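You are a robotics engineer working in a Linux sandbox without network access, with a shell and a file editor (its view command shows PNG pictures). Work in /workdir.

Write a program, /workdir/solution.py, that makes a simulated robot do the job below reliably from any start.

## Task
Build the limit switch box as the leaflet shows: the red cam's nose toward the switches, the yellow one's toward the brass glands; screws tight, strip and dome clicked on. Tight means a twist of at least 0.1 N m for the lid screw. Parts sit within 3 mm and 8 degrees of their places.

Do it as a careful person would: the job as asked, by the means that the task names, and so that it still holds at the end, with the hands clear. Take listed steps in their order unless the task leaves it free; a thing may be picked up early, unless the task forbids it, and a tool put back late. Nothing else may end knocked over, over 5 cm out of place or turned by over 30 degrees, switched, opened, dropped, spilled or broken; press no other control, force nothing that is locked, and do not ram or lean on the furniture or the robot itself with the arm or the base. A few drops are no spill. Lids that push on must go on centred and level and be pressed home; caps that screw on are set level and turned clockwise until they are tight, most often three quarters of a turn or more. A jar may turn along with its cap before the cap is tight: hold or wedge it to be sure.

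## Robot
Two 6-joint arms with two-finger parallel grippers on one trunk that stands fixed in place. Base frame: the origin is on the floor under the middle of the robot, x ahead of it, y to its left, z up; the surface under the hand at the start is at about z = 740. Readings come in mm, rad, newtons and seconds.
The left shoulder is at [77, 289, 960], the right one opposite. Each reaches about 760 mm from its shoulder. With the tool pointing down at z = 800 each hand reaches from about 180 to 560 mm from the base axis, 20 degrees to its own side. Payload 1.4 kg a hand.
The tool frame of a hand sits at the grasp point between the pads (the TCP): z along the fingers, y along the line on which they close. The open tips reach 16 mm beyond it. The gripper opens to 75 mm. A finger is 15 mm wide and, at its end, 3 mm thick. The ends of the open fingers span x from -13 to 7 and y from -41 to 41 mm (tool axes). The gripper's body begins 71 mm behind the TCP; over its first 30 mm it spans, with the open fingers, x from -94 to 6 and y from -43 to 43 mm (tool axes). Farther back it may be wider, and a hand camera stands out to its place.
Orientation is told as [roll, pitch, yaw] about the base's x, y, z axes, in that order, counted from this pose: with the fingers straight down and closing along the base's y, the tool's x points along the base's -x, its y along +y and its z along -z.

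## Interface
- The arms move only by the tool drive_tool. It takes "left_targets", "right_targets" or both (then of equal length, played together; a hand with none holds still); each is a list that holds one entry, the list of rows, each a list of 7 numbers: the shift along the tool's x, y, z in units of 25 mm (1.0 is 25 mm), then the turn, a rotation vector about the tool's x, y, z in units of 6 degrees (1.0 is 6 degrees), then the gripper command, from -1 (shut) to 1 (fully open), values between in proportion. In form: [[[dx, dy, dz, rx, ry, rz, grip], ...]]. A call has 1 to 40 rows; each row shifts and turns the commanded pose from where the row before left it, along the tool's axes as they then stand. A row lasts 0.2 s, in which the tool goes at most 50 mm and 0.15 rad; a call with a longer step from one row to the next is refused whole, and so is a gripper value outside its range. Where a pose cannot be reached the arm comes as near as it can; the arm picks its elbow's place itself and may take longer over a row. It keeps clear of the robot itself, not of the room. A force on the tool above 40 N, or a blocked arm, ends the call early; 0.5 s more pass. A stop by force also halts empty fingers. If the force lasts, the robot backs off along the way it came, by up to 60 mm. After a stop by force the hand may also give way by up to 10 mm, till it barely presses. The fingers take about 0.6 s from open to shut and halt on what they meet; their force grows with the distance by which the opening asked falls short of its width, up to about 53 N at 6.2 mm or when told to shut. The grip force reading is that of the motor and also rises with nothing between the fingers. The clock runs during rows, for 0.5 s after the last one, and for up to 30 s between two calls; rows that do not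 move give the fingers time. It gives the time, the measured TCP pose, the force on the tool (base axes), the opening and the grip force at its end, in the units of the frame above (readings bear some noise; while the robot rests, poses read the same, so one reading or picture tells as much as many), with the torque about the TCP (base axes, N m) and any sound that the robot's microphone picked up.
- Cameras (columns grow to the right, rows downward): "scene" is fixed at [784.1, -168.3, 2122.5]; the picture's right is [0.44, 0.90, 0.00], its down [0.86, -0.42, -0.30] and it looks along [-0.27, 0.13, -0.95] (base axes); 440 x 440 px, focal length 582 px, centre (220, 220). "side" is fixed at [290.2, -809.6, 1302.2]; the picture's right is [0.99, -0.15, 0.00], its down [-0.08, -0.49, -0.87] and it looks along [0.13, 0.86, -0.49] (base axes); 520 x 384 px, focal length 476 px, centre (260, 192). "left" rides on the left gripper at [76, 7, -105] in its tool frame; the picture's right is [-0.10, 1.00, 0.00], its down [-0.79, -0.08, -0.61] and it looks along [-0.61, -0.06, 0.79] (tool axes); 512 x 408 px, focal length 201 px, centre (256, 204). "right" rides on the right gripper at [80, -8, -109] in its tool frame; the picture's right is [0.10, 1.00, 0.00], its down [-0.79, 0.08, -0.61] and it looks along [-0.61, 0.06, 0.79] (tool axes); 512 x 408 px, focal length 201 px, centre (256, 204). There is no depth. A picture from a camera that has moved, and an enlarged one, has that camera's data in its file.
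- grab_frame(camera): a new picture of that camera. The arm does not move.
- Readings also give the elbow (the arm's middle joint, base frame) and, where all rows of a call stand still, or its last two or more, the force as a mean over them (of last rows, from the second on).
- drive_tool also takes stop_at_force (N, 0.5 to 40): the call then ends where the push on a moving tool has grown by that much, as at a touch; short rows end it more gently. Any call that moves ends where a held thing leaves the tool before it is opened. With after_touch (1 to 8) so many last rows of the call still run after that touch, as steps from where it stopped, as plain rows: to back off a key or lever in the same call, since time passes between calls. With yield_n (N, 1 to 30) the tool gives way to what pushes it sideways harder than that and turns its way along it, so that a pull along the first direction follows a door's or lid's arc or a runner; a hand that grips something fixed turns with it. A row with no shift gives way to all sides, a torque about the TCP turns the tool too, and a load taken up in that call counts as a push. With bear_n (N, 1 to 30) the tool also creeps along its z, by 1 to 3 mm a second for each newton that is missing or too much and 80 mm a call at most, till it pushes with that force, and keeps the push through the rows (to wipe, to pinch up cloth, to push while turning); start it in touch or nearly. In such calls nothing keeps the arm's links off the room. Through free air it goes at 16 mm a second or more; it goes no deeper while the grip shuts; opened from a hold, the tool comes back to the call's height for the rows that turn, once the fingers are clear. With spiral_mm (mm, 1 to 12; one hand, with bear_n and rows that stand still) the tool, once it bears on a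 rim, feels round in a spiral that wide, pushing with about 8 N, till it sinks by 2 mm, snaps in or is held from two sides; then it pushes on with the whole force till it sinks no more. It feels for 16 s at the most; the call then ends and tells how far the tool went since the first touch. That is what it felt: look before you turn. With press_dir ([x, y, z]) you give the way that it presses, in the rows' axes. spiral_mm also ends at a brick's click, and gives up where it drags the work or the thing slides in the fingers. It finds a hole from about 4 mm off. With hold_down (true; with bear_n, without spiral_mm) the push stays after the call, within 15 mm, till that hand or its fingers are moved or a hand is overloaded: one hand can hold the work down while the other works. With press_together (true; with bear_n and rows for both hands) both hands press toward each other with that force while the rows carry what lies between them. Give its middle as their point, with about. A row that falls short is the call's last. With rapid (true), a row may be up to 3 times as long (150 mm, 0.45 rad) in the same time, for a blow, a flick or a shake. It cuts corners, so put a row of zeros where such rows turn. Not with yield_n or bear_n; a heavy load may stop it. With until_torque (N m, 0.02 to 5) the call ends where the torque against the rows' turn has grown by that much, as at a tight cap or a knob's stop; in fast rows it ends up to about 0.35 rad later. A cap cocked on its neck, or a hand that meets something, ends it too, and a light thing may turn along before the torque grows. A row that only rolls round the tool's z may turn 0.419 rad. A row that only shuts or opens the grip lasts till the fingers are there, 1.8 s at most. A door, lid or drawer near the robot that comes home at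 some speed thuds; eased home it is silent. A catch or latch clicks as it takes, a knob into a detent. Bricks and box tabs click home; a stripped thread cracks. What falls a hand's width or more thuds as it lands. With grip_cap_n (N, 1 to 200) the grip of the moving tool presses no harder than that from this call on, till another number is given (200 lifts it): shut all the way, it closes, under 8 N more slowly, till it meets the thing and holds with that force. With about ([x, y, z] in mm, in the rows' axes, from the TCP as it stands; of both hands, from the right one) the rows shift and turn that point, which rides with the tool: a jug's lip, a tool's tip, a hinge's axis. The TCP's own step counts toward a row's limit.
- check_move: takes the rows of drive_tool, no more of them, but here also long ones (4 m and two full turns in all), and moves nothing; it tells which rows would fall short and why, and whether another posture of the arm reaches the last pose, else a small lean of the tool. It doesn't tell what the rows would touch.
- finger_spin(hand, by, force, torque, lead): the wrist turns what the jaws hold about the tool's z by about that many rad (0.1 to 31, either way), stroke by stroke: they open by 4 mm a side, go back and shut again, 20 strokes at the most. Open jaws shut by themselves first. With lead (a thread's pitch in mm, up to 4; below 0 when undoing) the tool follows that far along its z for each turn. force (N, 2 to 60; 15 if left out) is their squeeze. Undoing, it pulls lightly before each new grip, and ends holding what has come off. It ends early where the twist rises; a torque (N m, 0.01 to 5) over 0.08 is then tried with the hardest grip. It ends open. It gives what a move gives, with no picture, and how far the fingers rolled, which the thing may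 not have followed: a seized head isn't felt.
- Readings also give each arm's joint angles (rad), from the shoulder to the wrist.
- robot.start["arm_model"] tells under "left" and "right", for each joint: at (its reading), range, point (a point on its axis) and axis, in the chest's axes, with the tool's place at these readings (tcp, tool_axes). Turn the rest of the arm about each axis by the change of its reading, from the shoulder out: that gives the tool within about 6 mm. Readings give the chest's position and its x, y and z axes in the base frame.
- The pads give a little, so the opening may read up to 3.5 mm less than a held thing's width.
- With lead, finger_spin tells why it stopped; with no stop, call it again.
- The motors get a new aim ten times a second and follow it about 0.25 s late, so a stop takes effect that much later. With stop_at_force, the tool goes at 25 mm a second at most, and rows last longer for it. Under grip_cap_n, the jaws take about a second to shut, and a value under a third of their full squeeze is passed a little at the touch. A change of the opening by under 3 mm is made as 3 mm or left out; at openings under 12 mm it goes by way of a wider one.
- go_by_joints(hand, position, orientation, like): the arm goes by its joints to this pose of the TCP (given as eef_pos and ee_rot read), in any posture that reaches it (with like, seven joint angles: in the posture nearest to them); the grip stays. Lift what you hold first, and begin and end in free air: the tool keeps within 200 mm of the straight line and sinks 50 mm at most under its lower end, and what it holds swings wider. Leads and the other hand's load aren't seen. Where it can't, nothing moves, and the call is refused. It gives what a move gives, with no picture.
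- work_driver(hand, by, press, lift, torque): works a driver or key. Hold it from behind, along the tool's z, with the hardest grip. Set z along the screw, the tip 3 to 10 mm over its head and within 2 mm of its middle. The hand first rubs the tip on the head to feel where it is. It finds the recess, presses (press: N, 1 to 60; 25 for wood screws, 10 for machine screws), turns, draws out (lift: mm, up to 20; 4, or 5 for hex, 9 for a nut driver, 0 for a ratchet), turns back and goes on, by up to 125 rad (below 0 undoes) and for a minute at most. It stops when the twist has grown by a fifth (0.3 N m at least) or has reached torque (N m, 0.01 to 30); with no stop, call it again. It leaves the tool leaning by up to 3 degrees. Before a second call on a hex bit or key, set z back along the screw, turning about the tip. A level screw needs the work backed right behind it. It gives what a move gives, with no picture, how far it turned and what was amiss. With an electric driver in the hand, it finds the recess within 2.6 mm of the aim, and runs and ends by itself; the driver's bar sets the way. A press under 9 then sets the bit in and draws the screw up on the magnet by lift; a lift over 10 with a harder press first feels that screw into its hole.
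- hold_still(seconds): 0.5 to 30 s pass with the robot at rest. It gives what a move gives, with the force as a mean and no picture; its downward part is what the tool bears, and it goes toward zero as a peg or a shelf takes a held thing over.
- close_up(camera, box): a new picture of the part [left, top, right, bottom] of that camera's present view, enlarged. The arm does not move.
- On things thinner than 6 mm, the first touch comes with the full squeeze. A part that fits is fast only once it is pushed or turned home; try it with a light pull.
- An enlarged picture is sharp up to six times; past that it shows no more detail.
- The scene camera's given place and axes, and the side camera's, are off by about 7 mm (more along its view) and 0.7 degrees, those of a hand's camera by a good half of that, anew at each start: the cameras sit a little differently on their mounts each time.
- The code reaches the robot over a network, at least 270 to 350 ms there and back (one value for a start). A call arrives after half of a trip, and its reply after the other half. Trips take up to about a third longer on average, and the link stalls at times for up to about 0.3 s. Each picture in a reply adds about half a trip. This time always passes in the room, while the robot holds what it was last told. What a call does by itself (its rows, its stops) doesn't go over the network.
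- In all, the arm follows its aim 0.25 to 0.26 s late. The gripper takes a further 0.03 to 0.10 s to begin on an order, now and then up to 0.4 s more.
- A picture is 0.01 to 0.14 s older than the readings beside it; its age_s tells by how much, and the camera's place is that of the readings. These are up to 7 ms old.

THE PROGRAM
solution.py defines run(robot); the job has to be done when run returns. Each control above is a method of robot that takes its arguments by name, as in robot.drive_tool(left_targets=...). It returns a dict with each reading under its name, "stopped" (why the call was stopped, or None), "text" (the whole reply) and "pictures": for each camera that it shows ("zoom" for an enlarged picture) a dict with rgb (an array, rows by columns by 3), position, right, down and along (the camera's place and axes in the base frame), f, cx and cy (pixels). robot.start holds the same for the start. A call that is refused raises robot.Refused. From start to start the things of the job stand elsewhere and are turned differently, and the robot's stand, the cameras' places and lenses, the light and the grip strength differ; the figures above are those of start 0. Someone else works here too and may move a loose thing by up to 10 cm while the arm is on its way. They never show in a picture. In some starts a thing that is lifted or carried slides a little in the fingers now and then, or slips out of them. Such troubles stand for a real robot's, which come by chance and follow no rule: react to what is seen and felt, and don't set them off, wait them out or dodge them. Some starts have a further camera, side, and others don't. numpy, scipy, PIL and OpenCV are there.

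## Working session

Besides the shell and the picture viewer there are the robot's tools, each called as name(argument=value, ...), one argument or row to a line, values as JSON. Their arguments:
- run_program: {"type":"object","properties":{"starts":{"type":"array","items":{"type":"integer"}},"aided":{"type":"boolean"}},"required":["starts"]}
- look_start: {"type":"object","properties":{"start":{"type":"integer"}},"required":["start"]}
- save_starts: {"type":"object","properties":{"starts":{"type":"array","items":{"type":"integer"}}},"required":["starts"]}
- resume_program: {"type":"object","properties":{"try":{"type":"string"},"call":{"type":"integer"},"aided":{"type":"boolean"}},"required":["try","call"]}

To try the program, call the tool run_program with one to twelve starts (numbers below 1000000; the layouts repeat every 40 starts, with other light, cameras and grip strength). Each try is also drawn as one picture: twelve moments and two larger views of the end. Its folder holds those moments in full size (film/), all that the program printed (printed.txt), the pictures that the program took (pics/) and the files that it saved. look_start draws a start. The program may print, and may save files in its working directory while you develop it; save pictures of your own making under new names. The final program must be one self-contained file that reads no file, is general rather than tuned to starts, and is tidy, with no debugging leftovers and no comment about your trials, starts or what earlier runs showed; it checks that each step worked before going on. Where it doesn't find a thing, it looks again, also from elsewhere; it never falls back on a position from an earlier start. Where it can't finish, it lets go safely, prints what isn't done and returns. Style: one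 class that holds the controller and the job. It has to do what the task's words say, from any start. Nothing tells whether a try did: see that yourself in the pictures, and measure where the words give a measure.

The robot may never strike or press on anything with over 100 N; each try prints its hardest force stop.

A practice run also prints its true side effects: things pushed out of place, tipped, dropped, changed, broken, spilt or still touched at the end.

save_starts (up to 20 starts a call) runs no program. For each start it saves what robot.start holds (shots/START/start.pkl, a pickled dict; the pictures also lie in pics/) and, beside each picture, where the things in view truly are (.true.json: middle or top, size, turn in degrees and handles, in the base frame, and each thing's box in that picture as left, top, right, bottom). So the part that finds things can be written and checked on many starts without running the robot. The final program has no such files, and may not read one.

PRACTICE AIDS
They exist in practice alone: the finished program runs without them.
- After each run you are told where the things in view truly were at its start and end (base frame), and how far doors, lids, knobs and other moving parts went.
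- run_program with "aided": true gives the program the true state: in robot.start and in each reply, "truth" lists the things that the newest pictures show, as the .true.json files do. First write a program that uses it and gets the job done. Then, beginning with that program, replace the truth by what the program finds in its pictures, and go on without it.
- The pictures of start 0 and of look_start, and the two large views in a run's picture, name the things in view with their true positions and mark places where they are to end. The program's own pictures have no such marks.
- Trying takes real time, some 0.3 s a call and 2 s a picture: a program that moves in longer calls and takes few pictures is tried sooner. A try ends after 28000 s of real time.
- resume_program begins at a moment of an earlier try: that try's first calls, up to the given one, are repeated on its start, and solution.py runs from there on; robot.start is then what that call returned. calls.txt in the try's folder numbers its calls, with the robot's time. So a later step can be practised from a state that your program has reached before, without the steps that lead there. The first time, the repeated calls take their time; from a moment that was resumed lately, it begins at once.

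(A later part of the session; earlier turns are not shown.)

```bash
cd /workdir; cat src/d_steps.py
```

```text
# ---------------------------------------------------------------- the leaflet

def stage(kind_, at, turn=0, entry=0, clear=0, play=2.2, click=False):
    """A part's seat in the frame of what it goes into. entry is how far above it the part first meets its guides,
    clear is how far above it the part is free of the box, play is how far above it the part may come to rest."""
    return dict(kind=kind_, seat=pose(rot_z(turn), at), entry=entry, clear=max(entry, clear), play=play, click=click)


STEPS = {
    'lower switch': stage('switch', (-35, 0, 40), entry=30),
    'spacer': stage('spacer', (-35, 0, 50), entry=20),
    'upper switch': stage('switch', (-35, 0, 56), entry=14),
    'red cam': stage('red cam', (0, 0, 40), 180, entry=73),
    'yellow cam': stage('yellow cam', (0, 0, 56), -90, entry=57),
    'strip': stage('strip', (35, 0, 39.8), entry=4.2, clear=13, play=6, click=True),
    'lid': stage('lid', (0, 0, 48), entry=21, clear=65),
    'first screw': stage('screw', (78, 0, 44), entry=9.6, clear=25, play=4),
    'second screw': stage('screw', (-78, 0, 44), entry=9.6, clear=25, play=4),
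    'drum': stage('drum', (0, 0, 101.5), entry=11.5),
    'dome': stage('dome', (0, 0, 101), entry=24.5, play=6, click=True),
}
STOWING = stage('driver', IN_STAND[:3, 3], entry=60, clear=62, play=5)
SCREWS = ('first screw', 'second screw')
INSIDE = tuple(STEPS)[:6]   # what the lid covers
THREAD = 5.5                # how far a screw sinks from its seat till it is tight
HEAD, RECESS = 16.5, 15.8   # the middle of its head and the bottom of its recess, from its tip
PINCH = 1.5                 # the squeeze in mm with which it can still be swung in the fingers
LID_TOP = 91.0
HOLD_DOWN = 20.0            # the push on the lid that keeps the box from turning with the driver
# A screw that leans so far against the lid's boss has its head at this radius and height.
SWING = np.array([(-35, 22.8, 112), (-20, 25.9, 112), (0, 29.9, 112), (15, 33.8, 110), (30, 37.8, 107), (45, 40.7, 104),
                  (60, 42.8, 101), (78, 43.9, 96.7)])
TRIES = 7                   # of one step, before the job is given up
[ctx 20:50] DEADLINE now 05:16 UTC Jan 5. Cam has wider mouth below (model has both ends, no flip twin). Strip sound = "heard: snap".
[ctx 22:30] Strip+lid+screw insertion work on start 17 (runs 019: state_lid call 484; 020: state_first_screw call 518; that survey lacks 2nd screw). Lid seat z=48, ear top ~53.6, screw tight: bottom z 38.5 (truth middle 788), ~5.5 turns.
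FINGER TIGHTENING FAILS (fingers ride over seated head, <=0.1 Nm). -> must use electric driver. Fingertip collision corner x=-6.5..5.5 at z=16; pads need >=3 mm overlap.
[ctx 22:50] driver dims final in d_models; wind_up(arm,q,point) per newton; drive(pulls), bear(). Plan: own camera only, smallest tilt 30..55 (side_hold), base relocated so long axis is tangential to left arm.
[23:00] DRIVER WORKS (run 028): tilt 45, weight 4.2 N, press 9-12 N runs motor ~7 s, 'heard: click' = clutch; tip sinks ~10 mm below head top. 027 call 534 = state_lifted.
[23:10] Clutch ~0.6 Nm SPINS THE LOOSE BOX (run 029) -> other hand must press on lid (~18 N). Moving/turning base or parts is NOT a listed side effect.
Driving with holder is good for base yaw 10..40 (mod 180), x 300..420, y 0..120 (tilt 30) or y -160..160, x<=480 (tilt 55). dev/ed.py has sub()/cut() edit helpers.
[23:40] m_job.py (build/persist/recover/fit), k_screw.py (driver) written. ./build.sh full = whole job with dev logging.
[01:55 Jan4] Screw upending: light grip by position (cap is quantised +25 N) + stroke on lid boss works. Sim is the bottleneck (1-2 s real per sim s): always run 12 starts.
[03:15 Jan4] applying fixes A-M after run 035 (nominal self-collision, taboo, line of sight, confirm from vantages, press ramp).
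[04:00 Jan4] askew holds, site_trouble, dev/t_lay.py = offline plan test on all layouts. dev/full.py continues after failed steps (cap 2500 s).
[05:30 Jan4] 037 regression = mid-upper-arm ball vs guard (fixed). dev/t_dry.py K.. = whole job offline without perception (50 s each): RUN BEFORE EACH SIM RUN.
[Jan4] RUN 038: 9 of 12 built (69-79,86); failed 72 (driver), 73 (driver/leaflet not found), 86 (second screw, stow). src saved in bak/038
[07:45 Jan4] edits: sound tracking, pinch, play, trim limit, screw plan; next runs: 80-85,87-92 / 93-104 / 105-116
```

```bash
cd /workdir; kill 10505 10506; cat src/j_handle.py
```

```text
    # ------------------------------------------------------------ picking up and letting go

    def watch(self, hand, name, reach):
        """Takes a new look at a part that lies on the table, unless it is hidden."""
        thing = self.things[name]
        model = model_of(thing['kind'])
        view = self.facing(self.look(hand, apply(thing['X'], model['middle']), model['radius'] + reach + 4), [name])
        if in_sight(view, apply(thing['X'], model['point'][::len(model['point']) // 60])).mean() < 0.3:
            return
        X, _, firm = track(model, thing['X'], loosened(thing['firm'], 0.2 * reach, 0.1 * reach), view, reach)
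        quality = judge(thing['kind'], X, [view])[0]
        self.note('watch', name, quality, np.degrees(np.linalg.norm(gap(thing['X'], X)[3:])), gap(thing['X'], X)[:3])
        if quality < KINDS[thing['kind']]['least'] - 0.12:
            raise RuntimeError(f'the {name} is not where it was')
        thing.update(X=unspun(thing['kind'], X, thing['X']), firm=firm)

    def pinch(self, hand, width):
        """Takes a thing of this width so lightly that it can still be swung in the fingers."""
        for attempt in range(3):
            self.set_grip(hand, width - PINCH)
            if self.now[f'{hand}_grip_force'] < 20 or attempt == 2:
                break
            self.set_grip(hand, width + 7)

    def pick(self, name, plan):
        hand, thing = plan['hand'], self.things[name]
        thing['X'] = thing['X'] @ plan['twin']

        def short_by(rise):
            return drawn_back(thing['X'] @ plan['tool'], rise, name)

        self.go_to(hand, short_by(HOVER))
        self.set_grip(hand, WIDE if name == 'driver' else plan['width'] + 11, grip_cap_n=KINDS[thing['kind']]['squeeze'])
        self.watch(hand, name, 12)
        if self.room(hand, motor_joints(self.arms[hand], short_by(6)[None])[0], GRIPPER, [name])[0] < -4:
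            raise RuntimeError(f'there is no room for this grip on the {name}')
        for rise in (30, 9):
            self.reach(hand, short_by(rise), 3)
            self.watch(hand, name, 4)
        self.glide(hand, short_by(0), 3, calm=7)
        if name in SCREWS and 'seat' in plan:
            self.pinch(hand, plan['width'])
        else:
            self.set_grip(hand, 0)
        self.note('grip', name, self.width(hand), plan['width'], self.now[f'{hand}_grip_force'], gap(self.tool(hand), short_by(0))[:3])
        if not (3 if plan.get('askew') else plan['width'] - 4.5) < self.width(hand) < plan['width'] + 3:
            raise RuntimeError(f'the fingers missed the {name}')
        G, tool = inverse(plan['tool']), self.tool(hand)
        self.load = dict(hand=hand, name=name, kind=thing['kind'], home=thing['X'], host='base',
                         G=G, taken=G, slid=False, width=self.width(hand))
        gently, in_all = (70, 86) if name == 'driver' else (14, HOVER)
        self.glide(hand, shifted(tool, gently * upward(tool)), 4)
        self.glide(hand, shifted(tool, in_all * upward(tool)), 15)
        self.note('sag', gap(shifted(tool, in_all * UP), self.tool(hand)) * [1, 1, 1, 57, 57, 57], self.now[f'{hand}_ft_force'])
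        self.watch_load()
        if not (self.load['seen'] or plan.get('askew')):
            self.put_down(self.load['home'])
            raise RuntimeError(f'the {name} is not seen in the fingers')

    def watch_load(self):
        """Sees how the load sits in the fingers: as it was taken, or else as it has slid. Returns the views."""
        hand, name, kind_ = (self.load[key] for key in ('hand', 'name', 'kind'))
        model = model_of(kind_)
        spots = [(90 * UP, 80), (5 * UP, 24)] if name == 'driver' else [(model['middle'], model['radius'] + 12)]
        views = [self.look(hand, apply(self.things[name]['X'], point), radius) for point, radius in spots]
        seen, tool = [self.facing(view, [name]) for view in views], views[0]['tool']
        sunk = kind_ in ('screw', 'driver') and not in_sight(seen[-1], apply(self.things[name]['X'], [2 * UP]))[0]
        if kind_ == 'screw' and not sunk:
            self.load['taken'] = swung_screw(self.load['taken'], seen[0])
        taken = tool @ self.load['taken']
        grasp = tool[:3, :3], apply(tool, 10 * UP) - taken[:3, 3]
        held = best_fit(model, [taken], seen, 2, model['fine'], (taken, firmness([1, 0.5, 1], [1.2, 3, 1.2], *grasp)), 2)[0]
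        swung = [tool @ pose(rot_y(turn), 10 * UP) @ pose(at=-10 * UP) @ self.load['taken']
                 for turn in np.arange(-4, 5) * min(6, 250 / model['radius'])]
        slid = best_fit(model, [held, *search(model, swung, seen[0], 9 + 0.07 * model['radius'], 2)], seen,
                        min(0.2 * model['radius'], 6), model['fine'], (taken, firmness([5, 0.7, 5], [2, 12, 2], *grasp)), 3)[0]
        quality, other = (judge(kind_, X, seen)[0] for X in (held, slid))
        self.note('load', name, quality, other, gap(self.load['taken'], inverse(tool) @ held) * [1, 1, 1, 57, 57, 57])
        if not sunk and other > max(quality + 0.07 * (model['radius'] < SMALL), KINDS[kind_]['least'] - 0.1):
            self.note('SLID', gap(self.load['taken'], inverse(tool) @ slid) * [1, 1, 1, 57, 57, 57])
            quality, held = other, slid
            self.load.update(taken=inverse(tool) @ slid, slid=self.load['slid'] or size(gap(taken, slid), 30) > 2.5)
        self.load['seen'] = quality > KINDS[kind_]['least'] - 0.2
        if self.load['seen']:
            self.load['G'], self.things[name]['X'] = inverse(tool) @ held, held
        return views

    def let_go(self, rise):
        """Opens the fingers a little, and draws them back from the load."""
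        hand, name, self.load = self.load['hand'], self.load['name'], None
        self.set_grip(hand, WIDE if name == 'driver' else self.width(hand) + 8)
        tool = self.tool(hand)
        self.glide(hand, drawn_back(tool, 14, name), 4)
        self.glide(hand, drawn_back(tool, rise, name), 15)

    def put_down(self, put):
        """Sets the load down at this pose."""
        hand = self.load['hand']
        self.go_to(hand, shifted(put @ inverse(self.load['G']), HOVER * UP))
        self.watch_load()
        tool = put @ inverse(self.load['G'])
        self.reach(hand, shifted(tool, 8 * UP))
        for height in range(5, -12, -3):
            self.glide(hand, shifted(tool, height * UP), 1, 1.2)
            self.note('lower', height, self.tool(hand)[2, 3] - tool[2, 3], self.now[f'{hand}_ft_force'])
            if self.tool(hand)[2, 3] - tool[2, 3] - height > 3:
                break
        self.glide(hand, shifted(self.tool(hand), -UP))
        self.let_go(HOVER)

    # ------------------------------------------------------------ fitting a part

    def fitted(self):
        return ['base', *(name for name, thing in self.things.items() if 'seat' in thing)]

    def loose(self):
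        return [name for name in STEPS if name in self.things and 'seat' not in self.things[name]]

    def on_box(self, name):
        """Whether a thing was last known to be on or over the box."""
        x, y, z = apply(inverse(self.things['base']['X']), self.things[name]['X'][:3, 3])
        return abs(x) < 95 and abs(y) < 50 and z > 25

    def move_box(self, X):
        self.things['base']['X'] = X
        for name in self.fitted()[1:]:
            self.things[name]['X'] = X @ self.things[name]['seat']

    def box(self):
        """The model of the box as far as it is built."""
        names = [name for name in self.fitted()[1:] if name not in INSIDE or 'lid' not in self.fitted()]
        return box_model(tuple((self.things[name]['kind'], *self.things[name]['seat'].ravel()) for name in names))

    def watch_box(self, hand, reach, *more, unseen=True):
        """Takes a new look at the box. Tells whether it is within reach of where it was, or unseen if it is hidden."""
        before, model = self.things['base']['X'], self.box()
        views = [self.facing(view, self.fitted()) for view in (self.look(hand, apply(before, 55 * UP), 92 + reach), *more)]
        if len(visible_edges(model, before, views[0], 5000)[0]) < 100:
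            return unseen
        level = standing(before @ pose(at=55 * UP))
        prior = level, firmness([0.4 * reach, 0.4 * reach, 1.5], [0.5, 0.5, 0.15 * reach], about=55 * UP)
        X, score, _ = best_fit(model, [before, level], views, reach, 0.25, prior, 3 if reach > 4 else 0)
        found = score > BOX_FITS and angle(X[:3, 2], UP) < 4 and abs(X[2, 3] - TABLE) < 9
        self.note('box', score, gap(before, X) * [1, 1, 1, 57, 57, 57], X[2, 3] - TABLE, angle(X[:3, 2], UP))
        if found:
            self.move_box(X)
        return found or reach < 12 and self.watch_box(hand, 12, *more)

    def find_box(self):
        """Looks for the box anew from high above, round where it was. Returns the hand that has found it."""
        before, model = standing(self.things['base']['X']), self.box()
        for attempt in range(6):
            self.move_box(before)
            middle, wanted = apply(before, 50 * UP), unit([*self.dice.normal(0, 0.4, 2), -1])
            hand = self.vantage([hand for hand in HANDS if attempt > 3 or not self.held(hand)], middle, 300 + 15 * attempt,
                                lambda along, q: -3 * along @ wanted, list(self.things))
            if hand:
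                view, most = self.facing(self.look(hand, middle, 210 + 20 * attempt), self.fitted()), 50 if attempt < 2 else 180
                guesses = search(model, [before @ pose(rot_z(turn)) for turn in range(-most, most, 10)], view, 120 + 20 * attempt, 4)
                guesses = [standing(pose(X[:3, :3], on_level(view, project(view, apply(X, 50 * UP)), TABLE + 50))) for X in guesses]
                X = best_fit(model, [before, *guesses], [view], 10, 0.8, (before, firmness([200, 200, 5], [4, 4, 360])), 3)[0]
                self.move_box(X)
                if self.watch_box(hand, 12, unseen=False):
                    return hand
        self.move_box(before)
        raise LookupError('the box was lost from sight')

    def offset(self, seat, reach=3):
        """Looks how far the load is from its seat: a shift and a turn, in the axes of what it goes into."""
        hand, name, host = (self.load[key] for key in ('hand', 'name', 'host'))
        views = self.watch_load()
        if host == 'base' and not self.watch_box(hand, reach, *views):
            raise RuntimeError('the box is not where it was')
        off = gap(seat, inverse(self.things[host]['X']) @ self.things[name]['X'])
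        self.note('OFFSET', off * [1, 1, 1, 57, 57, 57], self.now[f"{hand}_ft_force"])
        return off

    def over(self, seat, height):
        """The tool's pose at which the load is this high above its seat."""
        return self.things[self.load['host']]['X'] @ shifted(seat, height * UP) @ inverse(self.load['G'])

    def line_up(self, seat, height):
        for within in (0.9, 0.9, 2, 2, 2):
            self.reach(self.load['hand'], self.over(seat, height), 2)
            off = self.offset(seat)
            if np.hypot(*off[:2]) < within and np.linalg.norm(off[3:]) < np.radians(1.3 * within):
                break

    def engage(self, seat, entry):
        """Lines the load up over the mouth of its guides and works it in. Returns its height over the seat."""
        hand, name = self.load['hand'], self.load['name']
        for radius in (1.8, 2.4, 3.2):
            self.line_up(seat, entry + 4)
            if self.load['slid'] and np.isinf(self.trouble(hand, self.over(seat, 1)[None], self.load['width'] + 7, [0], [name])[0]):
                raise RuntimeError(f'the {name} has slid too far in the fingers')
            aside = np.zeros(3)
            for _ in range(3):
                self.glide(hand, self.over(shifted(seat, aside), entry - 1), 1, 1)
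                self.rub(hand, self.over(shifted(seat, aside), entry - 1), radius)
                off = self.offset(seat)
                if off[2] < entry - 1.8:
                    return off[2]
                aside -= 0.8 * np.clip(off[:3] - [0, 0, entry - 0.5], -2, 2)
        raise RuntimeError(f'the {name} did not find its guides')

    def lower(self, seat, step):
        """Works the load down its guides."""
        hand, jams = self.load['hand'], 0
        height = self.engage(seat, step['entry'])
        while height > 1.2:
            self.glide(hand, self.over(seat, max(height - 18, -3)), 1.6, 1.2 + 0.5 * jams)
            before, height = height, self.offset(seat)[2]
            if height > before - 1:
                if height < step['play'] + 0.3 * jams:
                    break
                jams += 1
                self.glide(hand, self.over(seat, height + 3), 3)
                if jams > 3:
                    raise RuntimeError(f"the {self.load['name']} did not go down")
                self.rub(hand, self.over(seat, height - 1), 1.2 + 0.7 * jams)

    def press_home(self, seat):
        """Presses ever harder till the load snaps in, then tries it with a light pull. Tells whether it holds."""
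        hand = self.load['hand']
        for force in (9, 14, 18, 22, 27, 33):
            self.press(hand, force)
            self.note('press', force, self.now[f'{hand}_ft_force'])
            if self.sound == 'snap':
                break
        self.press(hand, force / 3)
        self.press(hand, 1)
        self.offset(seat)
        if self.sound == 'snap':
            self.press(hand, -3)
            return self.offset(seat)[2] < 3 and self.sound == 'snap'
        return False

    def insert(self, seat, step):
        """Brings the load over its seat and home."""
        hand, name = self.load['hand'], self.load['name']
        self.go_to(hand, self.over(seat, step['clear'] + 30))
        self.offset(seat, 8)
        self.reach(hand, self.over(seat, step['clear'] + 10), 3)
        self.offset(seat)
        for _ in range(2):
            self.lower(seat, step)
            if not step['click'] or self.press_home(seat):
                return
            self.glide(hand, self.over(seat, step['entry'] + 4), 3, 1)
        raise RuntimeError(f'the {name} did not click home')

    def swing_screw(self, lean):
        """Strokes the held screw against the lid's boss, which swings it in the fingers to this lean."""
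        hand, side = self.load['hand'], np.sign(lean - leaning(self.load['G']))
        first, last = -side * leaning(self.load['G']), -side * lean
        _, frame, hold = self.plan_swing(hand, self.load['G'], side)

        def at(slant, outward, upward=0):
            radius, height = (np.interp(slant, SWING[:, 0], SWING[:, column]) for column in (1, 2))
            return self.things['base']['X'] @ frame @ shifted(hold, (radius + outward, 0, height + upward))

        self.go_to(hand, at(first, 7, 40))
        if not self.watch_box(hand, 8):
            raise RuntimeError('the box is not where it was')
        self.reach(hand, at(first, 7, 6), 2)
        self.watch_box(hand, 4)
        self.glide(hand, at(first, 4), 3)
        for slant in np.arange(first, max(last, 25), -15):
            self.glide(hand, at(slant, -6), 2)
        push = 2
        for _ in range(5):
            self.glide(hand, at(last, -push), 1.5)
            short = side * apply(inverse(self.tool(hand)), at(last, 0)[:3, 3])[0]
            self.note('push', push, short, apply(inverse(self.things['base']['X'] @ frame) @ self.tool(hand) @ self.load['G'], HEAD * UP), self.now[f'{hand}_ft_force'])
            if short < 0.6:
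                break
            push += min(short + 0.5, 4)
        self.glide(hand, at(last, 8), 4)
        self.glide(hand, at(last, 8, 40))
        self.watch_load()
        self.note('UPEND', lean, leaning(self.load['G']), apply(self.load['G'], HEAD * UP))

    def confirm(self, hand, name, seat):
        """Looks whether a part sits in its seat, if need be from other sides. If so it is part of the box from now on."""
        kind_, model = STEPS[name]['kind'], model_of(STEPS[name]['kind'])
        for attempt in range(3):
            middle, wanted = apply(self.things['base']['X'] @ seat, model['middle']), unit([*self.dice.normal(0, 0.8, 2), -1])
            if attempt:
                hand = self.vantage(HANDS, middle + 8 * UP, 200 + model['radius'], lambda along, q: -3 * along @ wanted,
                                    [name, *(set(self.fitted()) - {'lid'})]) or hand
            view = self.look(hand, middle, model['radius'] + 12)
            self.watch_box(hand, 6, view)
            X, seen = self.things['base']['X'] @ seat, [self.facing(view, [name])]
            Y = best_fit(model, [X], seen, 3, model['fine'], (X, firmness(1.5, 3)), 2)[0]
            quality = judge(kind_, Y, seen)[0]
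            self.note('CONFIRM', name, quality, gap(X, Y) * [1, 1, 1, 57, 57, 57])
            if quality > KINDS[kind_]['least'] + 0.1 and size(gap(X, Y), 20) < 2.8 + 0.012 * model['radius']:
                self.things[name].update(X=X, seat=seat)
                return True
        return False
```

```bash
cd /workdir; cat src/m_job.py src/i_plan.py
```

```text
    # ------------------------------------------------------------ the job

    def back_off(self, hand):
        """Draws a hand straight up till it is clear of things. A load comes along, unless it sits fast."""
        self.press(hand, 0)
        if not self.held(hand) and self.opening[hand] < 10:
            self.set_grip(hand, self.width(hand) + 8)
        for pace in (4, 8, 8, 10, 10, 10):
            goal = shifted(self.tool(hand), 20 * UP)
            q, slack = motor_joints(self.arms[hand], goal)
            if self.room(hand, self.joints(hand)[None])[0] > MARGIN or slack < 0 or self.arms_apart(hand, q[None])[0] < 3:
                break
            self.glide(hand, goal, pace, 1)
            if self.held(hand) and goal[2, 3] - self.tool(hand)[2, 3] > 16:
                self.press(hand, 0)
                self.let_go(20)
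        self.aim[hand] = self.joints(hand)

    def recover(self):
        """After a mishap: draws the hands clear, sees where the box is, and lays a part that is still held aside."""
        hands = sorted(set(HANDS) - self.parked, key=lambda hand: (not self.held(hand), hand))
        for hand in hands:
            self.back_off(hand)
        if len(hands) > 1:
            self.park(hands[1])
            self.back_off(hands[0])
        if self.load and self.load['name'] == 'base':
            self.put_down(self.load['home'])
        if 'driver' in self.things:
            self.find_box()
        if self.load and self.load['name'] in STEPS:
            self.put_down(self.plan_aside())

    def persist(self, action, *arguments):
        """Tries an action till it works, each time in a somewhat different way."""
        self.mishaps = []
        for attempt in range(TRIES):
            try:
                if attempt:
                    self.recover()
                return action(*arguments)
            except (RuntimeError, ValueError, self.robot.Refused) as mishap:
                self.note('MISHAP', mishap)
                print(f'Mishap: {mishap}')
                self.mishaps += [(hand, self.tool(hand)) for hand in HANDS if hand not in self.parked]
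        raise RuntimeError(f'it went wrong {TRIES} times')

    def take(self, name, site=None):
        """Picks a part up, after a new look if a hand has been at it. Returns the plan for it."""
        if name not in self.things:
            self.seek(name)
        elif name in self.tried:
            near = apply(self.things[name]['X'], model_of(STEPS[name]['kind'])['middle'])
            if not self.inspect(name):
                self.seek(name, near)
        self.tried.add(name)
        plan = self.plan(name, site)
        self.note('PLAN', name, plan['hand'], plan['cost'], 'put' in plan, plan['width'], angle((plan.get('seat', plan.get('put')) @ plan['tool'])[:3, 2], -UP))
        self.pick(name, plan)
        return plan

    def site_base(self):
        """Sets the base where both arms can work on it, after moving the parts that lie there."""
        for _ in range(6):
            plan = self.plan_site()
            if not plan:
                return
            for name in plan['in_way']:
                self.put_down(self.take(name, plan['put'])['put'])
            if not plan['in_way']:
                self.things['base']['firm'] = firmness(2, 1)
                self.pick('base', plan)
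                self.put_down(plan['put'])
                if not self.watch_box(plan['hand'], 8):
                    raise RuntimeError('the base does not stand where it was put')

    def fit(self, name):
        """Takes a part to its seat, by way of the table where it has to be gripped anew."""
        step = STEPS[name]

        def is_home(hand, seat):
            return (self.sound == 'snap' or not step['click']) and self.confirm(hand, name, seat)

        if name in self.things and self.on_box(name) and is_home(self.find_box(), step['seat']):
            return
        for _ in range(5):
            self.sound = None
            plan = self.take(name)
            if 'seat' in plan:
                if name in SCREWS:
                    plan['seat'] = self.point_down(name)
                self.insert(plan['seat'], step)
                self.let_go(step['clear'] + 30)
                if not is_home(plan['hand'], plan['seat']):
                    raise RuntimeError(f'the {name} is not seen in its seat')
                return
            self.put_down(plan['put'])
        raise RuntimeError(f'no grip takes the {name} to its seat')

    def point_down(self, name):
        """Swings the held screw till it points along the fingers, and grips it hard. Returns the seat that suits the hold."""
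        hand = self.load['hand']
        cost, lean = self.plan_lean(hand, name, self.load['G'])
        springs = dict.fromkeys(BOTH, 7.0)      # by how many degrees it falls short on either side
        for stroke in range(6):
            side = 1 if lean > leaning(self.load['G']) else -1
            costs, seats = self.seat_costs(hand, name, inverse(self.load['G'])[None], np.array([self.load['width']]))
            swung = cost + 0.3 * self.plan_swing(hand, self.load['G'], side)[0]
            if costs[0] < swung + 0.3 + 0.6 * stroke:
                self.set_grip(hand, 0)
                self.note('firm', self.width(hand), self.now[f'{hand}_grip_force'], cost, costs[0])
                return seats[0]
            if np.isinf(swung):
                break
            self.swing_screw(lean + side * springs[side])
            springs[side] = np.clip(springs[side] + side * (lean - leaning(self.load['G'])), 0, 20)
        raise RuntimeError(f'the {name} sits badly in the fingers')

    def leave(self):
        """Puts away what is still held, and takes the hands clear."""
        if self.load and self.load['name'] == 'driver':
            self.recover()
            self.stow_driver()
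        elif self.load:
            self.recover()
        for hand in sorted(set(HANDS) - self.parked):
            self.back_off(hand)
            self.park(hand)

    def build(self):
        def fitting(*names):
            return [(f'fit the {name}', self.fit, name) for name in names]

        todo = [('find the base', self.locate_base), ('find the driver', self.locate_tall_things),
                ('find the parts', self.locate_parts), ('set the base within reach', self.site_base), *fitting(*INSIDE),
                ('set the base within reach of the driver', self.site_base), *fitting('lid', *SCREWS),
                *[(f'tighten the {name}', self.tighten, name) for name in SCREWS],
                ('put the driver back', self.stow_driver), *fitting('drum', 'dome')]
        try:
            while todo:
                self.persist(*todo[0][1:])
                self.note('DONE', todo[0][0])
                del todo[0]
            print('The box is built.')
        except (RuntimeError, LookupError) as failure:
            print(f'Stopped, as {failure}. Not done:', '; '.join(words for words, *_ in todo))
        try:
            self.persist(self.leave)
        except (RuntimeError, LookupError) as failure:
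            print(f'The hands could not be cleared, as {failure}.')


def run(robot):
    Assembler(robot).build()

    # ------------------------------------------------------------ planning a grip

    def trouble(self, hand, tools, openings, rises, but, press=0, least=0.7):
        """What it costs to work at each tool pose, coming down from the rises above it and pressing by so many N.

        It is infinite where a joint's limit is near, or less than the least room is left.
        """
        arm = self.arms[hand]
        room, slack = np.full(len(tools), FAR), np.where(tools[:, 2, 2] < -0.4, 1.0, 0.0)
        openings = np.broadcast_to(np.round(openings), len(tools))
        for rise in rises:
            left = np.flatnonzero((room > least) & (slack > 0.05))
            q, spare = motor_joints(arm, shifted(tools[left], rise * way_out(tools[left])))
            if press and rise == rises[0]:
                aim = q - press * wind_up(arm, q)
                guard = clearance(self.arm_balls(hand, aim, hand_balls(20))[1], [(np.eye(4), GUARDED)], 0)
                spare = np.where(guard > 0, np.minimum(spare, joint_room(arm, aim) + 0.04), 0)
            slack[left] = np.minimum(slack[left], spare)
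            for opening in set(openings[left]):
                these = (openings[left] == opening) & (spare > 0.05)
                if these.any():
                    gaps = self.room(hand, q[these], hand_balls(opening), but)
                    room[left[these]] = np.minimum(room[left[these]], gaps)
        cost = 1.5 * np.maximum(1 - room / 7, 0) ** 2 + 25 * np.maximum(0.3 - slack, 0) ** 2 + 2 * (1 + tools[:, 2, 2])
        cost += 3 * np.maximum(0.7 - room, 0)
        for off in (tools - tool for which, tool in self.mishaps if which == hand):
            cost += 2 * np.exp(-(off[:, :2, 3] ** 2).sum(1) / 60 ** 2 - (off[:, :3, :3] ** 2).sum((1, 2)) / 0.6 ** 2)
        return np.where((room > least) & (slack > 0.05), cost, np.inf)

    def blindness(self, hand, tools, costs, point, but):
        """The costs of these tool poses, raised where the point is hidden from the hand's camera."""
        index = np.flatnonzero(np.isfinite(costs))
        sight = point + ((tools[index] @ self.mount[hand])[:, None, :3, 3] - point) * np.geomspace(0.05, 1, 22)[:, None]
        room = clearance(np.concatenate([sight, 0 * sight[..., :1]], -1), [(np.eye(4), TRUNK), *self.obstacles(but)], 0)
        return costs + np.bincount(index, np.clip(1.5 - 0.5 * room, 0, 3), len(costs))

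    def pick_costs(self, hand, name, X, index, askew=False):
        """For these holds of a part at X: the cost of picking it up, and its twin pose that allows this."""
        kind_ = self.things[name]['kind']
        tools, widths, costs = (column[index] for column in holds(kind_, askew))
        twins = X @ KINDS[kind_]['twins']
        at = (twins[:, None] @ tools).reshape(-1, 4, 4)
        cost = self.trouble(hand, at, np.tile(np.minimum(widths + 11, WIDE), len(twins)), (0, HOVER, 10, 30), [name],
                            least=0.7 - 4.5 * askew)
        cost = self.blindness(hand, shifted(at, 20 * UP), cost, apply(X, model_of(kind_)['middle']), [name, *PLATES])
        cost = cost.reshape(len(twins), -1)
        return cost.min(0) + costs, twins[cost.argmin(0)]

    def seat_costs(self, hand, name, tools, widths):
        """For these holds of a part: the cost of bringing it to its seat, and the twin seat that allows this."""
        step, box = STEPS[name], self.things['base']['X']
        seats = step['seat'] @ KINDS[step['kind']]['twins']
        at = (box @ seats[:, None] @ tools).reshape(-1, 4, 4)
        level = np.abs(at[:, 2, 1]) < 0.1
        cost = np.full(len(at), np.inf)
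        cost[level] = self.trouble(hand, at[level], np.tile(widths + 7, len(seats))[level],
                                   (-2.5 * step['click'], step['clear'] + 30, 8, 20, 40), [name], 20 * step['click'])
        if name in SCREWS:
            mouth = apply(box @ step['seat'], step['entry'] * UP)
            cost = self.blindness(hand, shifted(at, step['entry'] * UP), cost, mouth, [name])
        if name == 'lid':
            eyes = (inverse(box) @ at @ self.mount[hand])[:, :3, 3]
            cost += 3 * np.maximum(1 - distance(KINDS['lid']['blocks'][:1], eyes * [1, 1, 0]) / 45, 0) ** 2
        eye_level = at[:, 2, :3] @ unit(self.mount[hand][:3, 3] - 12 * UP)
        cost = (cost + 14 * step['click'] * (1 + at[:, 2, 2]) + 10 * np.maximum(0.65 - eye_level, 0) ** 2).reshape(len(seats), -1)
        return cost.min(0), seats[cost.argmin(0)]

    def plan_lean(self, hand, name, G):
        """A cost, and the lean in the fingers with which a screw goes best to its seat, give or take 5 degrees."""
        leans = np.arange(-20, 21, 5)
        costs = self.seat_costs(hand, name, inverse(leant(G, leans)), np.full(len(leans), 11))[0]
        costs = (costs[:-2] + costs[1:-1] + costs[2:]) / 3
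        return costs.min(), leans[1 + costs.argmin()]

    def plan_swing(self, hand, G, side):
        """For swinging a screw to this side: a cost, the way out from the lid's boss, and the tool's pose about the head."""
        hold = pose(rot_z(90 - 90 * side) @ DOWN) @ pose(at=-apply(G, HEAD * UP))
        frames = pose(axis_turns(2, np.radians(np.arange(0, 360, 15))))
        costs = self.trouble(hand, self.things['base']['X'] @ frames @ shifted(hold, (40, 0, 112)), 11, (0, 40), SCREWS)
        return costs.min(), frames[costs.argmin()], hold

    def upending_cost(self, hand, name, head=11 * UP):
        """What it costs to swing a screw upright about this place in the fingers, and to bring it to its seat."""
        G = pose(rot_x(180), head + HEAD * UP)
        return self.plan_lean(hand, name, G)[0] + 0.5 * max(self.plan_swing(hand, G, side)[0] for side in BOTH)

    def settled(self, name):
        """A part's pose, raised or lowered till it rests on the table or a plate."""
        X = self.things[name]['X']
        points = apply(X, model_of(self.things[name]['kind'])['point'])
        plates = [(self.things[plate]['X'], KINDS[plate]['blocks']) for plate in PLATES if plate in self.things]
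        shifts = np.arange(-8, 8, 0.25)
        room = clearance(np.c_[points, np.zeros(len(points))] + shifts[:, None, None] * [0, 0, 1, 0], plates)
        return shifted(X, shifts[np.argmax(room > 0.4)] * UP) if room[0] < 0.4 < room[-1] else X

    def plan(self, name, site=None, askew=False):
        """The best next move of a part: to its seat, or to a spot where it can be taken better; or else away from this site."""
        kind_, X, options = STEPS[name]['kind'], self.settled(name), [dict(cost=np.inf)]
        tools, widths, costs = holds(kind_)
        picks = {hand: self.pick_costs(hand, name, X, slice(None), askew) for hand in HANDS}
        seats = {hand: self.seat_costs(hand, name, tools, widths) for hand in HANDS}
        for hand, (cost, _) in seats.items() if name in SCREWS else ():
            cost += min(0.5 * self.upending_cost(hand, name), 5)
            swings = (np.abs(leaning(inverse(tools))) < 80) & (widths == 11)
            heads = np.round(inverse(tools) @ [0, 0, HEAD, 1], 1)[:, :3] + 0.0
            for head in np.unique(heads[swings], axis=0):
                these = swings & (heads == head).all(1)
                cost[these] = np.minimum(cost[these], 0.5 + self.upending_cost(hand, name, head))

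        def option(hand, k, cost, **goal):
            tool, width, _ = (column[k] for column in holds(kind_, askew))
            return dict(cost=cost, hand=hand, tool=tool, width=width, twin=inverse(X) @ picks[hand][1][k], askew=askew, **goal)

        def cheapest(cost, count=60):
            index = np.argsort(cost + self.dice.uniform(0, 1.5, len(cost)))[:count]
            return index[np.isfinite(cost[index])]

        @functools.cache
        def takes(hand, *row):
            """Cheap holds that keep the hand off the table at a pose of the part with this third row."""
            index = cheapest(picks[hand][0], 500)
            balls = carried(KINDS[kind_]['twins'][:, None] @ holds(kind_, askew)[0][index], hand_balls(0))
            return index[(balls @ [*row[:3], -1]).min(-1).max(0) > TABLE - row[3]][:60]

        for hand in HANDS if site is None and not askew else ():
            cost = picks[hand][0] + seats[hand][0]
            options.append(option(hand, cost.argmin(), cost.min(), seat=seats[hand][1][cost.argmin()]))
        gives = {hand: cheapest(seats[hand][0] + costs) for hand in HANDS}
        for put, lying, cost in self.stopovers(name, site):
            least = min(option['cost'] for option in options)
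            ways = {hand: takes(hand, *put[2].round(3)) for hand in HANDS}
            if least < REGRIP + cost or not any(map(len, ways.values())):
                continue
            onward = min([30 + 10 * (1 - abs(lying[2, :3] @ KINDS[kind_]['rests'][0][2])), *(
                (self.pick_costs(hand, name, lying, index)[0] + seats[hand][0][index]).min()
                for hand, index in gives.items() if len(index))])
            for hand, index in ways.items():
                if len(index) and onward < least - REGRIP - cost:
                    put_cost, poses = self.pick_costs(hand, name, put, index, askew)
                    total = 0.5 * (picks[hand][0][index] + put_cost) + onward + REGRIP + cost
                    options.append(option(hand, index[total.argmin()], total.min(), put=poses[total.argmin()]))
        best = min(options, key=lambda option: option['cost'])
        if np.isinf(best['cost']) and askew:
            raise RuntimeError(f'no grip reaches the {name}')
        return best if np.isfinite(best['cost']) else self.plan(name, site, True)

    def stopovers(self, name, site=None):
        """Poses on free spots at which a part could be let go: each with how it will then lie, and a cost."""
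        kind_ = STEPS[name]['kind']
        radius = model_of(kind_)['radius']
        grid = np.array([(x, y, TABLE + 4) for x in range(290, 510, 15) for y in range(-400, 401, 15)], float)
        spot = np.array([(x, y, 0, 0) for x in range(-99, 100, 9) for y in range(-99, 100, 9) if np.hypot(x, y) < radius + 12], float)
        rims = grid[:, None] + np.c_[ring(radius + 10, n=8), np.zeros(8)]
        on_plate = self.taken(rims.reshape(-1, 3), but=[other for other in self.things if other not in PLATES]).reshape(-1, 8)
        grid[:, 2] = TABLE + 8 * on_plate.all(1)
        free = clearance(np.c_[grid + 3 * UP, 0 * grid[:, 0]][:, None] + spot, self.obstacles([name]), 0) > 0
        free &= ~self.taken(grid + 4 * UP, radius + 22, [name, *PLATES])
        free &= apply(inverse(self.edge), grid)[:, 0] > max(radius, 55)
        if site is not None:
            free &= np.linalg.norm(grid - site[:3, 3], axis=1) > radius + 140
        merit = np.where(free, self.dice.uniform(0, 20, len(grid)) - 0.3 * np.abs(grid[:, 0] - 360), -np.inf)
        spots = []
        for y in (0, 170, -170, 0, 330, -330):
            best = np.argmax(merit - 0.5 * np.abs(grid[:, 1] - y))
            if np.isfinite(merit[best]):
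                spots.append(grid[best])
            merit[np.linalg.norm(grid - grid[best], axis=1) < 60] = -np.inf
        usual, *others = KINDS[kind_]['rests']
        ways = [(usual, usual, 0)]
        if abs(self.things[name]['X'][2, :3] @ usual[2]) < 0.8:
            ways += [(lean @ usual, usual, 3) for turn in (22, -22) for lean in (rot_x(turn), rot_y(turn))]
        ways += [(rest, rest, 5) for rest in others] + ([(self.things[name]['X'][:3, :3], usual, 15)] if self.load else [])
        for (R, rest, cost), spot, turn in itertools.product(ways, spots, range(0, 360, 45)):
            spin = rot_z(turn + self.dice.uniform(0, 45))
            yield *(shifted(resting(kind_, spin @ way, spot), (spot[2] - TABLE + 0.5) * UP) for way in (R, rest)), cost

    def plan_aside(self):
        """Where the load can be let go as it is held, if need be from a little above the table."""
        hand, name = self.load['hand'], self.load['name']
        spots = [*self.stopovers(name), (self.load['home'], None, 1)]
        puts, costs = zip(*[(shifted(put, drop * UP) @ twin, cost + drop) for put, _, cost in spots
                            for twin in KINDS[self.load['kind']]['twins'] for drop in (0, 5, 12)])
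        costs = costs + self.trouble(hand, np.array(puts) @ inverse(self.load['G']), self.load['width'] + 9, (0, HOVER), [name])
        if np.isinf(costs.min()):
            raise RuntimeError(f'there is no spot to put the {name} down')
        return puts[costs.argmin()]

    def site_trouble(self, site, cleared):
        """How much harder than usual the near parts are to take, and the screws to put in, with the box standing there."""
        known, self.things = self.things, {name: dict(thing) for name, thing in self.things.items() if name not in cleared}
        self.move_box(site)
        near = [name for name in self.loose() if size(gap(site, self.things[name]['X']), 0) < 180]
        costs = [min(self.pick_costs(hand, name, self.settled(name), slice(1, None, 3))[0].min() for hand in HANDS) for name in near]
        self.things['lid'] = dict(kind='lid', X=site @ STEPS['lid']['seat'])
        costs += [2 * min(self.upending_cost(hand, name) for hand in HANDS) - 1 for name in SCREWS]
        self.things = known
        return np.clip(np.array(costs) - 3, 0, [4] * len(near) + [12, 12]).sum()

    def sites(self):
        """Where the base stands and could stand: poses, costs, and for each the parts that are in the way."""
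        X, loose = self.things['base']['X'], self.loose()
        x, y, turn = np.array([(*X[:2, 3], heading(X)), *itertools.product(
            range(290, 481, 10), range(-170, 211, 10), (10, 25, 40, 55, 190, 205, 220, 235))]).T
        sites = pose(axis_turns(2, np.radians(turn)), np.c_[x, y, np.full(len(x), TABLE)])
        foot = carried(sites, np.array([(a, b, 4, 0) for a in range(-70, 71, 20) for b in (-42, 0, 42)], float))
        bulk = carried(sites, filling(np.array([block(88, 50, 0, 32)])))
        overhang = np.maximum(-apply(inverse(self.edge), foot[..., :3])[..., 0].min(1), 0)
        rooms = np.array([clearance(bulk, self.obstacles(set(self.things) - {name}), 0) for name in loose]).T
        in_way = (rooms < 12) & (np.arange(len(sites)) > 0)[:, None]
        room = np.minimum(np.where(in_way, FAR, rooms).min(1), clearance(bulk, self.obstacles(['base', *STEPS, *PLATES]), 0))
        costs = ((x - 375) / 70) ** 2 + ((y - 60) / 130) ** 2 + (((turn + 62) % 180 - 90) / 22) ** 2
        costs += 3 * (1 - room / FAR) ** 2 + (overhang / 12) ** 2 + 2.5 * in_way.sum(1)
        costs[1:][((room < 10) | (overhang > 25) | (clearance(foot, self.obstacles(['base', *STEPS]), 0) < 8))[1:]] = np.inf
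        return sites, costs, [list(itertools.compress(loose, row)) for row in in_way]

    def plan_site(self):
        """A move of the base to where both arms can work on it; None if it stands well."""
        X, (sites, costs, in_way) = self.things['base']['X'], self.sites()
        cost_at = functools.cache(lambda k: costs[k] + self.site_trouble(sites[k], in_way[k]))
        worth = cost_at(0) - 1.5 + 10 * (angle(X[:3, 2], UP) > 2.5)
        better, best = np.argsort(costs)[:(costs < worth).sum()], dict(cost=np.inf)
        tools, widths, _ = holds('base')
        for hand in HANDS if len(better) else ():
            picks = self.pick_costs(hand, 'base', X, slice(None))[0]
            index = np.flatnonzero(picks < picks.min() + 4)
            for k in better[np.unique((len(better) * np.linspace(0, 0.999, 60) ** 3).astype(int))] if len(index) else ():
                move = 0.3 * (picks[index] + self.pick_costs(hand, 'base', sites[k], index)[0])
                if costs[k] + move.min() < best['cost'] - 0.3 and cost_at(k) < min(worth, best['cost'] - move.min()):
                    best = dict(cost=cost_at(k) + move.min(), hand=hand, tool=tools[index[move.argmin()]], width=widths[0],
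                                twin=np.eye(4), put=sites[k], in_way=in_way[k])
        self.note('SITE', cost_at(0), best['cost'], X[:2, 3], heading(X), best.get('put', X)[:2, 3], heading(best.get('put', X)), best.get('in_way'))
        return best if 'put' in best else None
```

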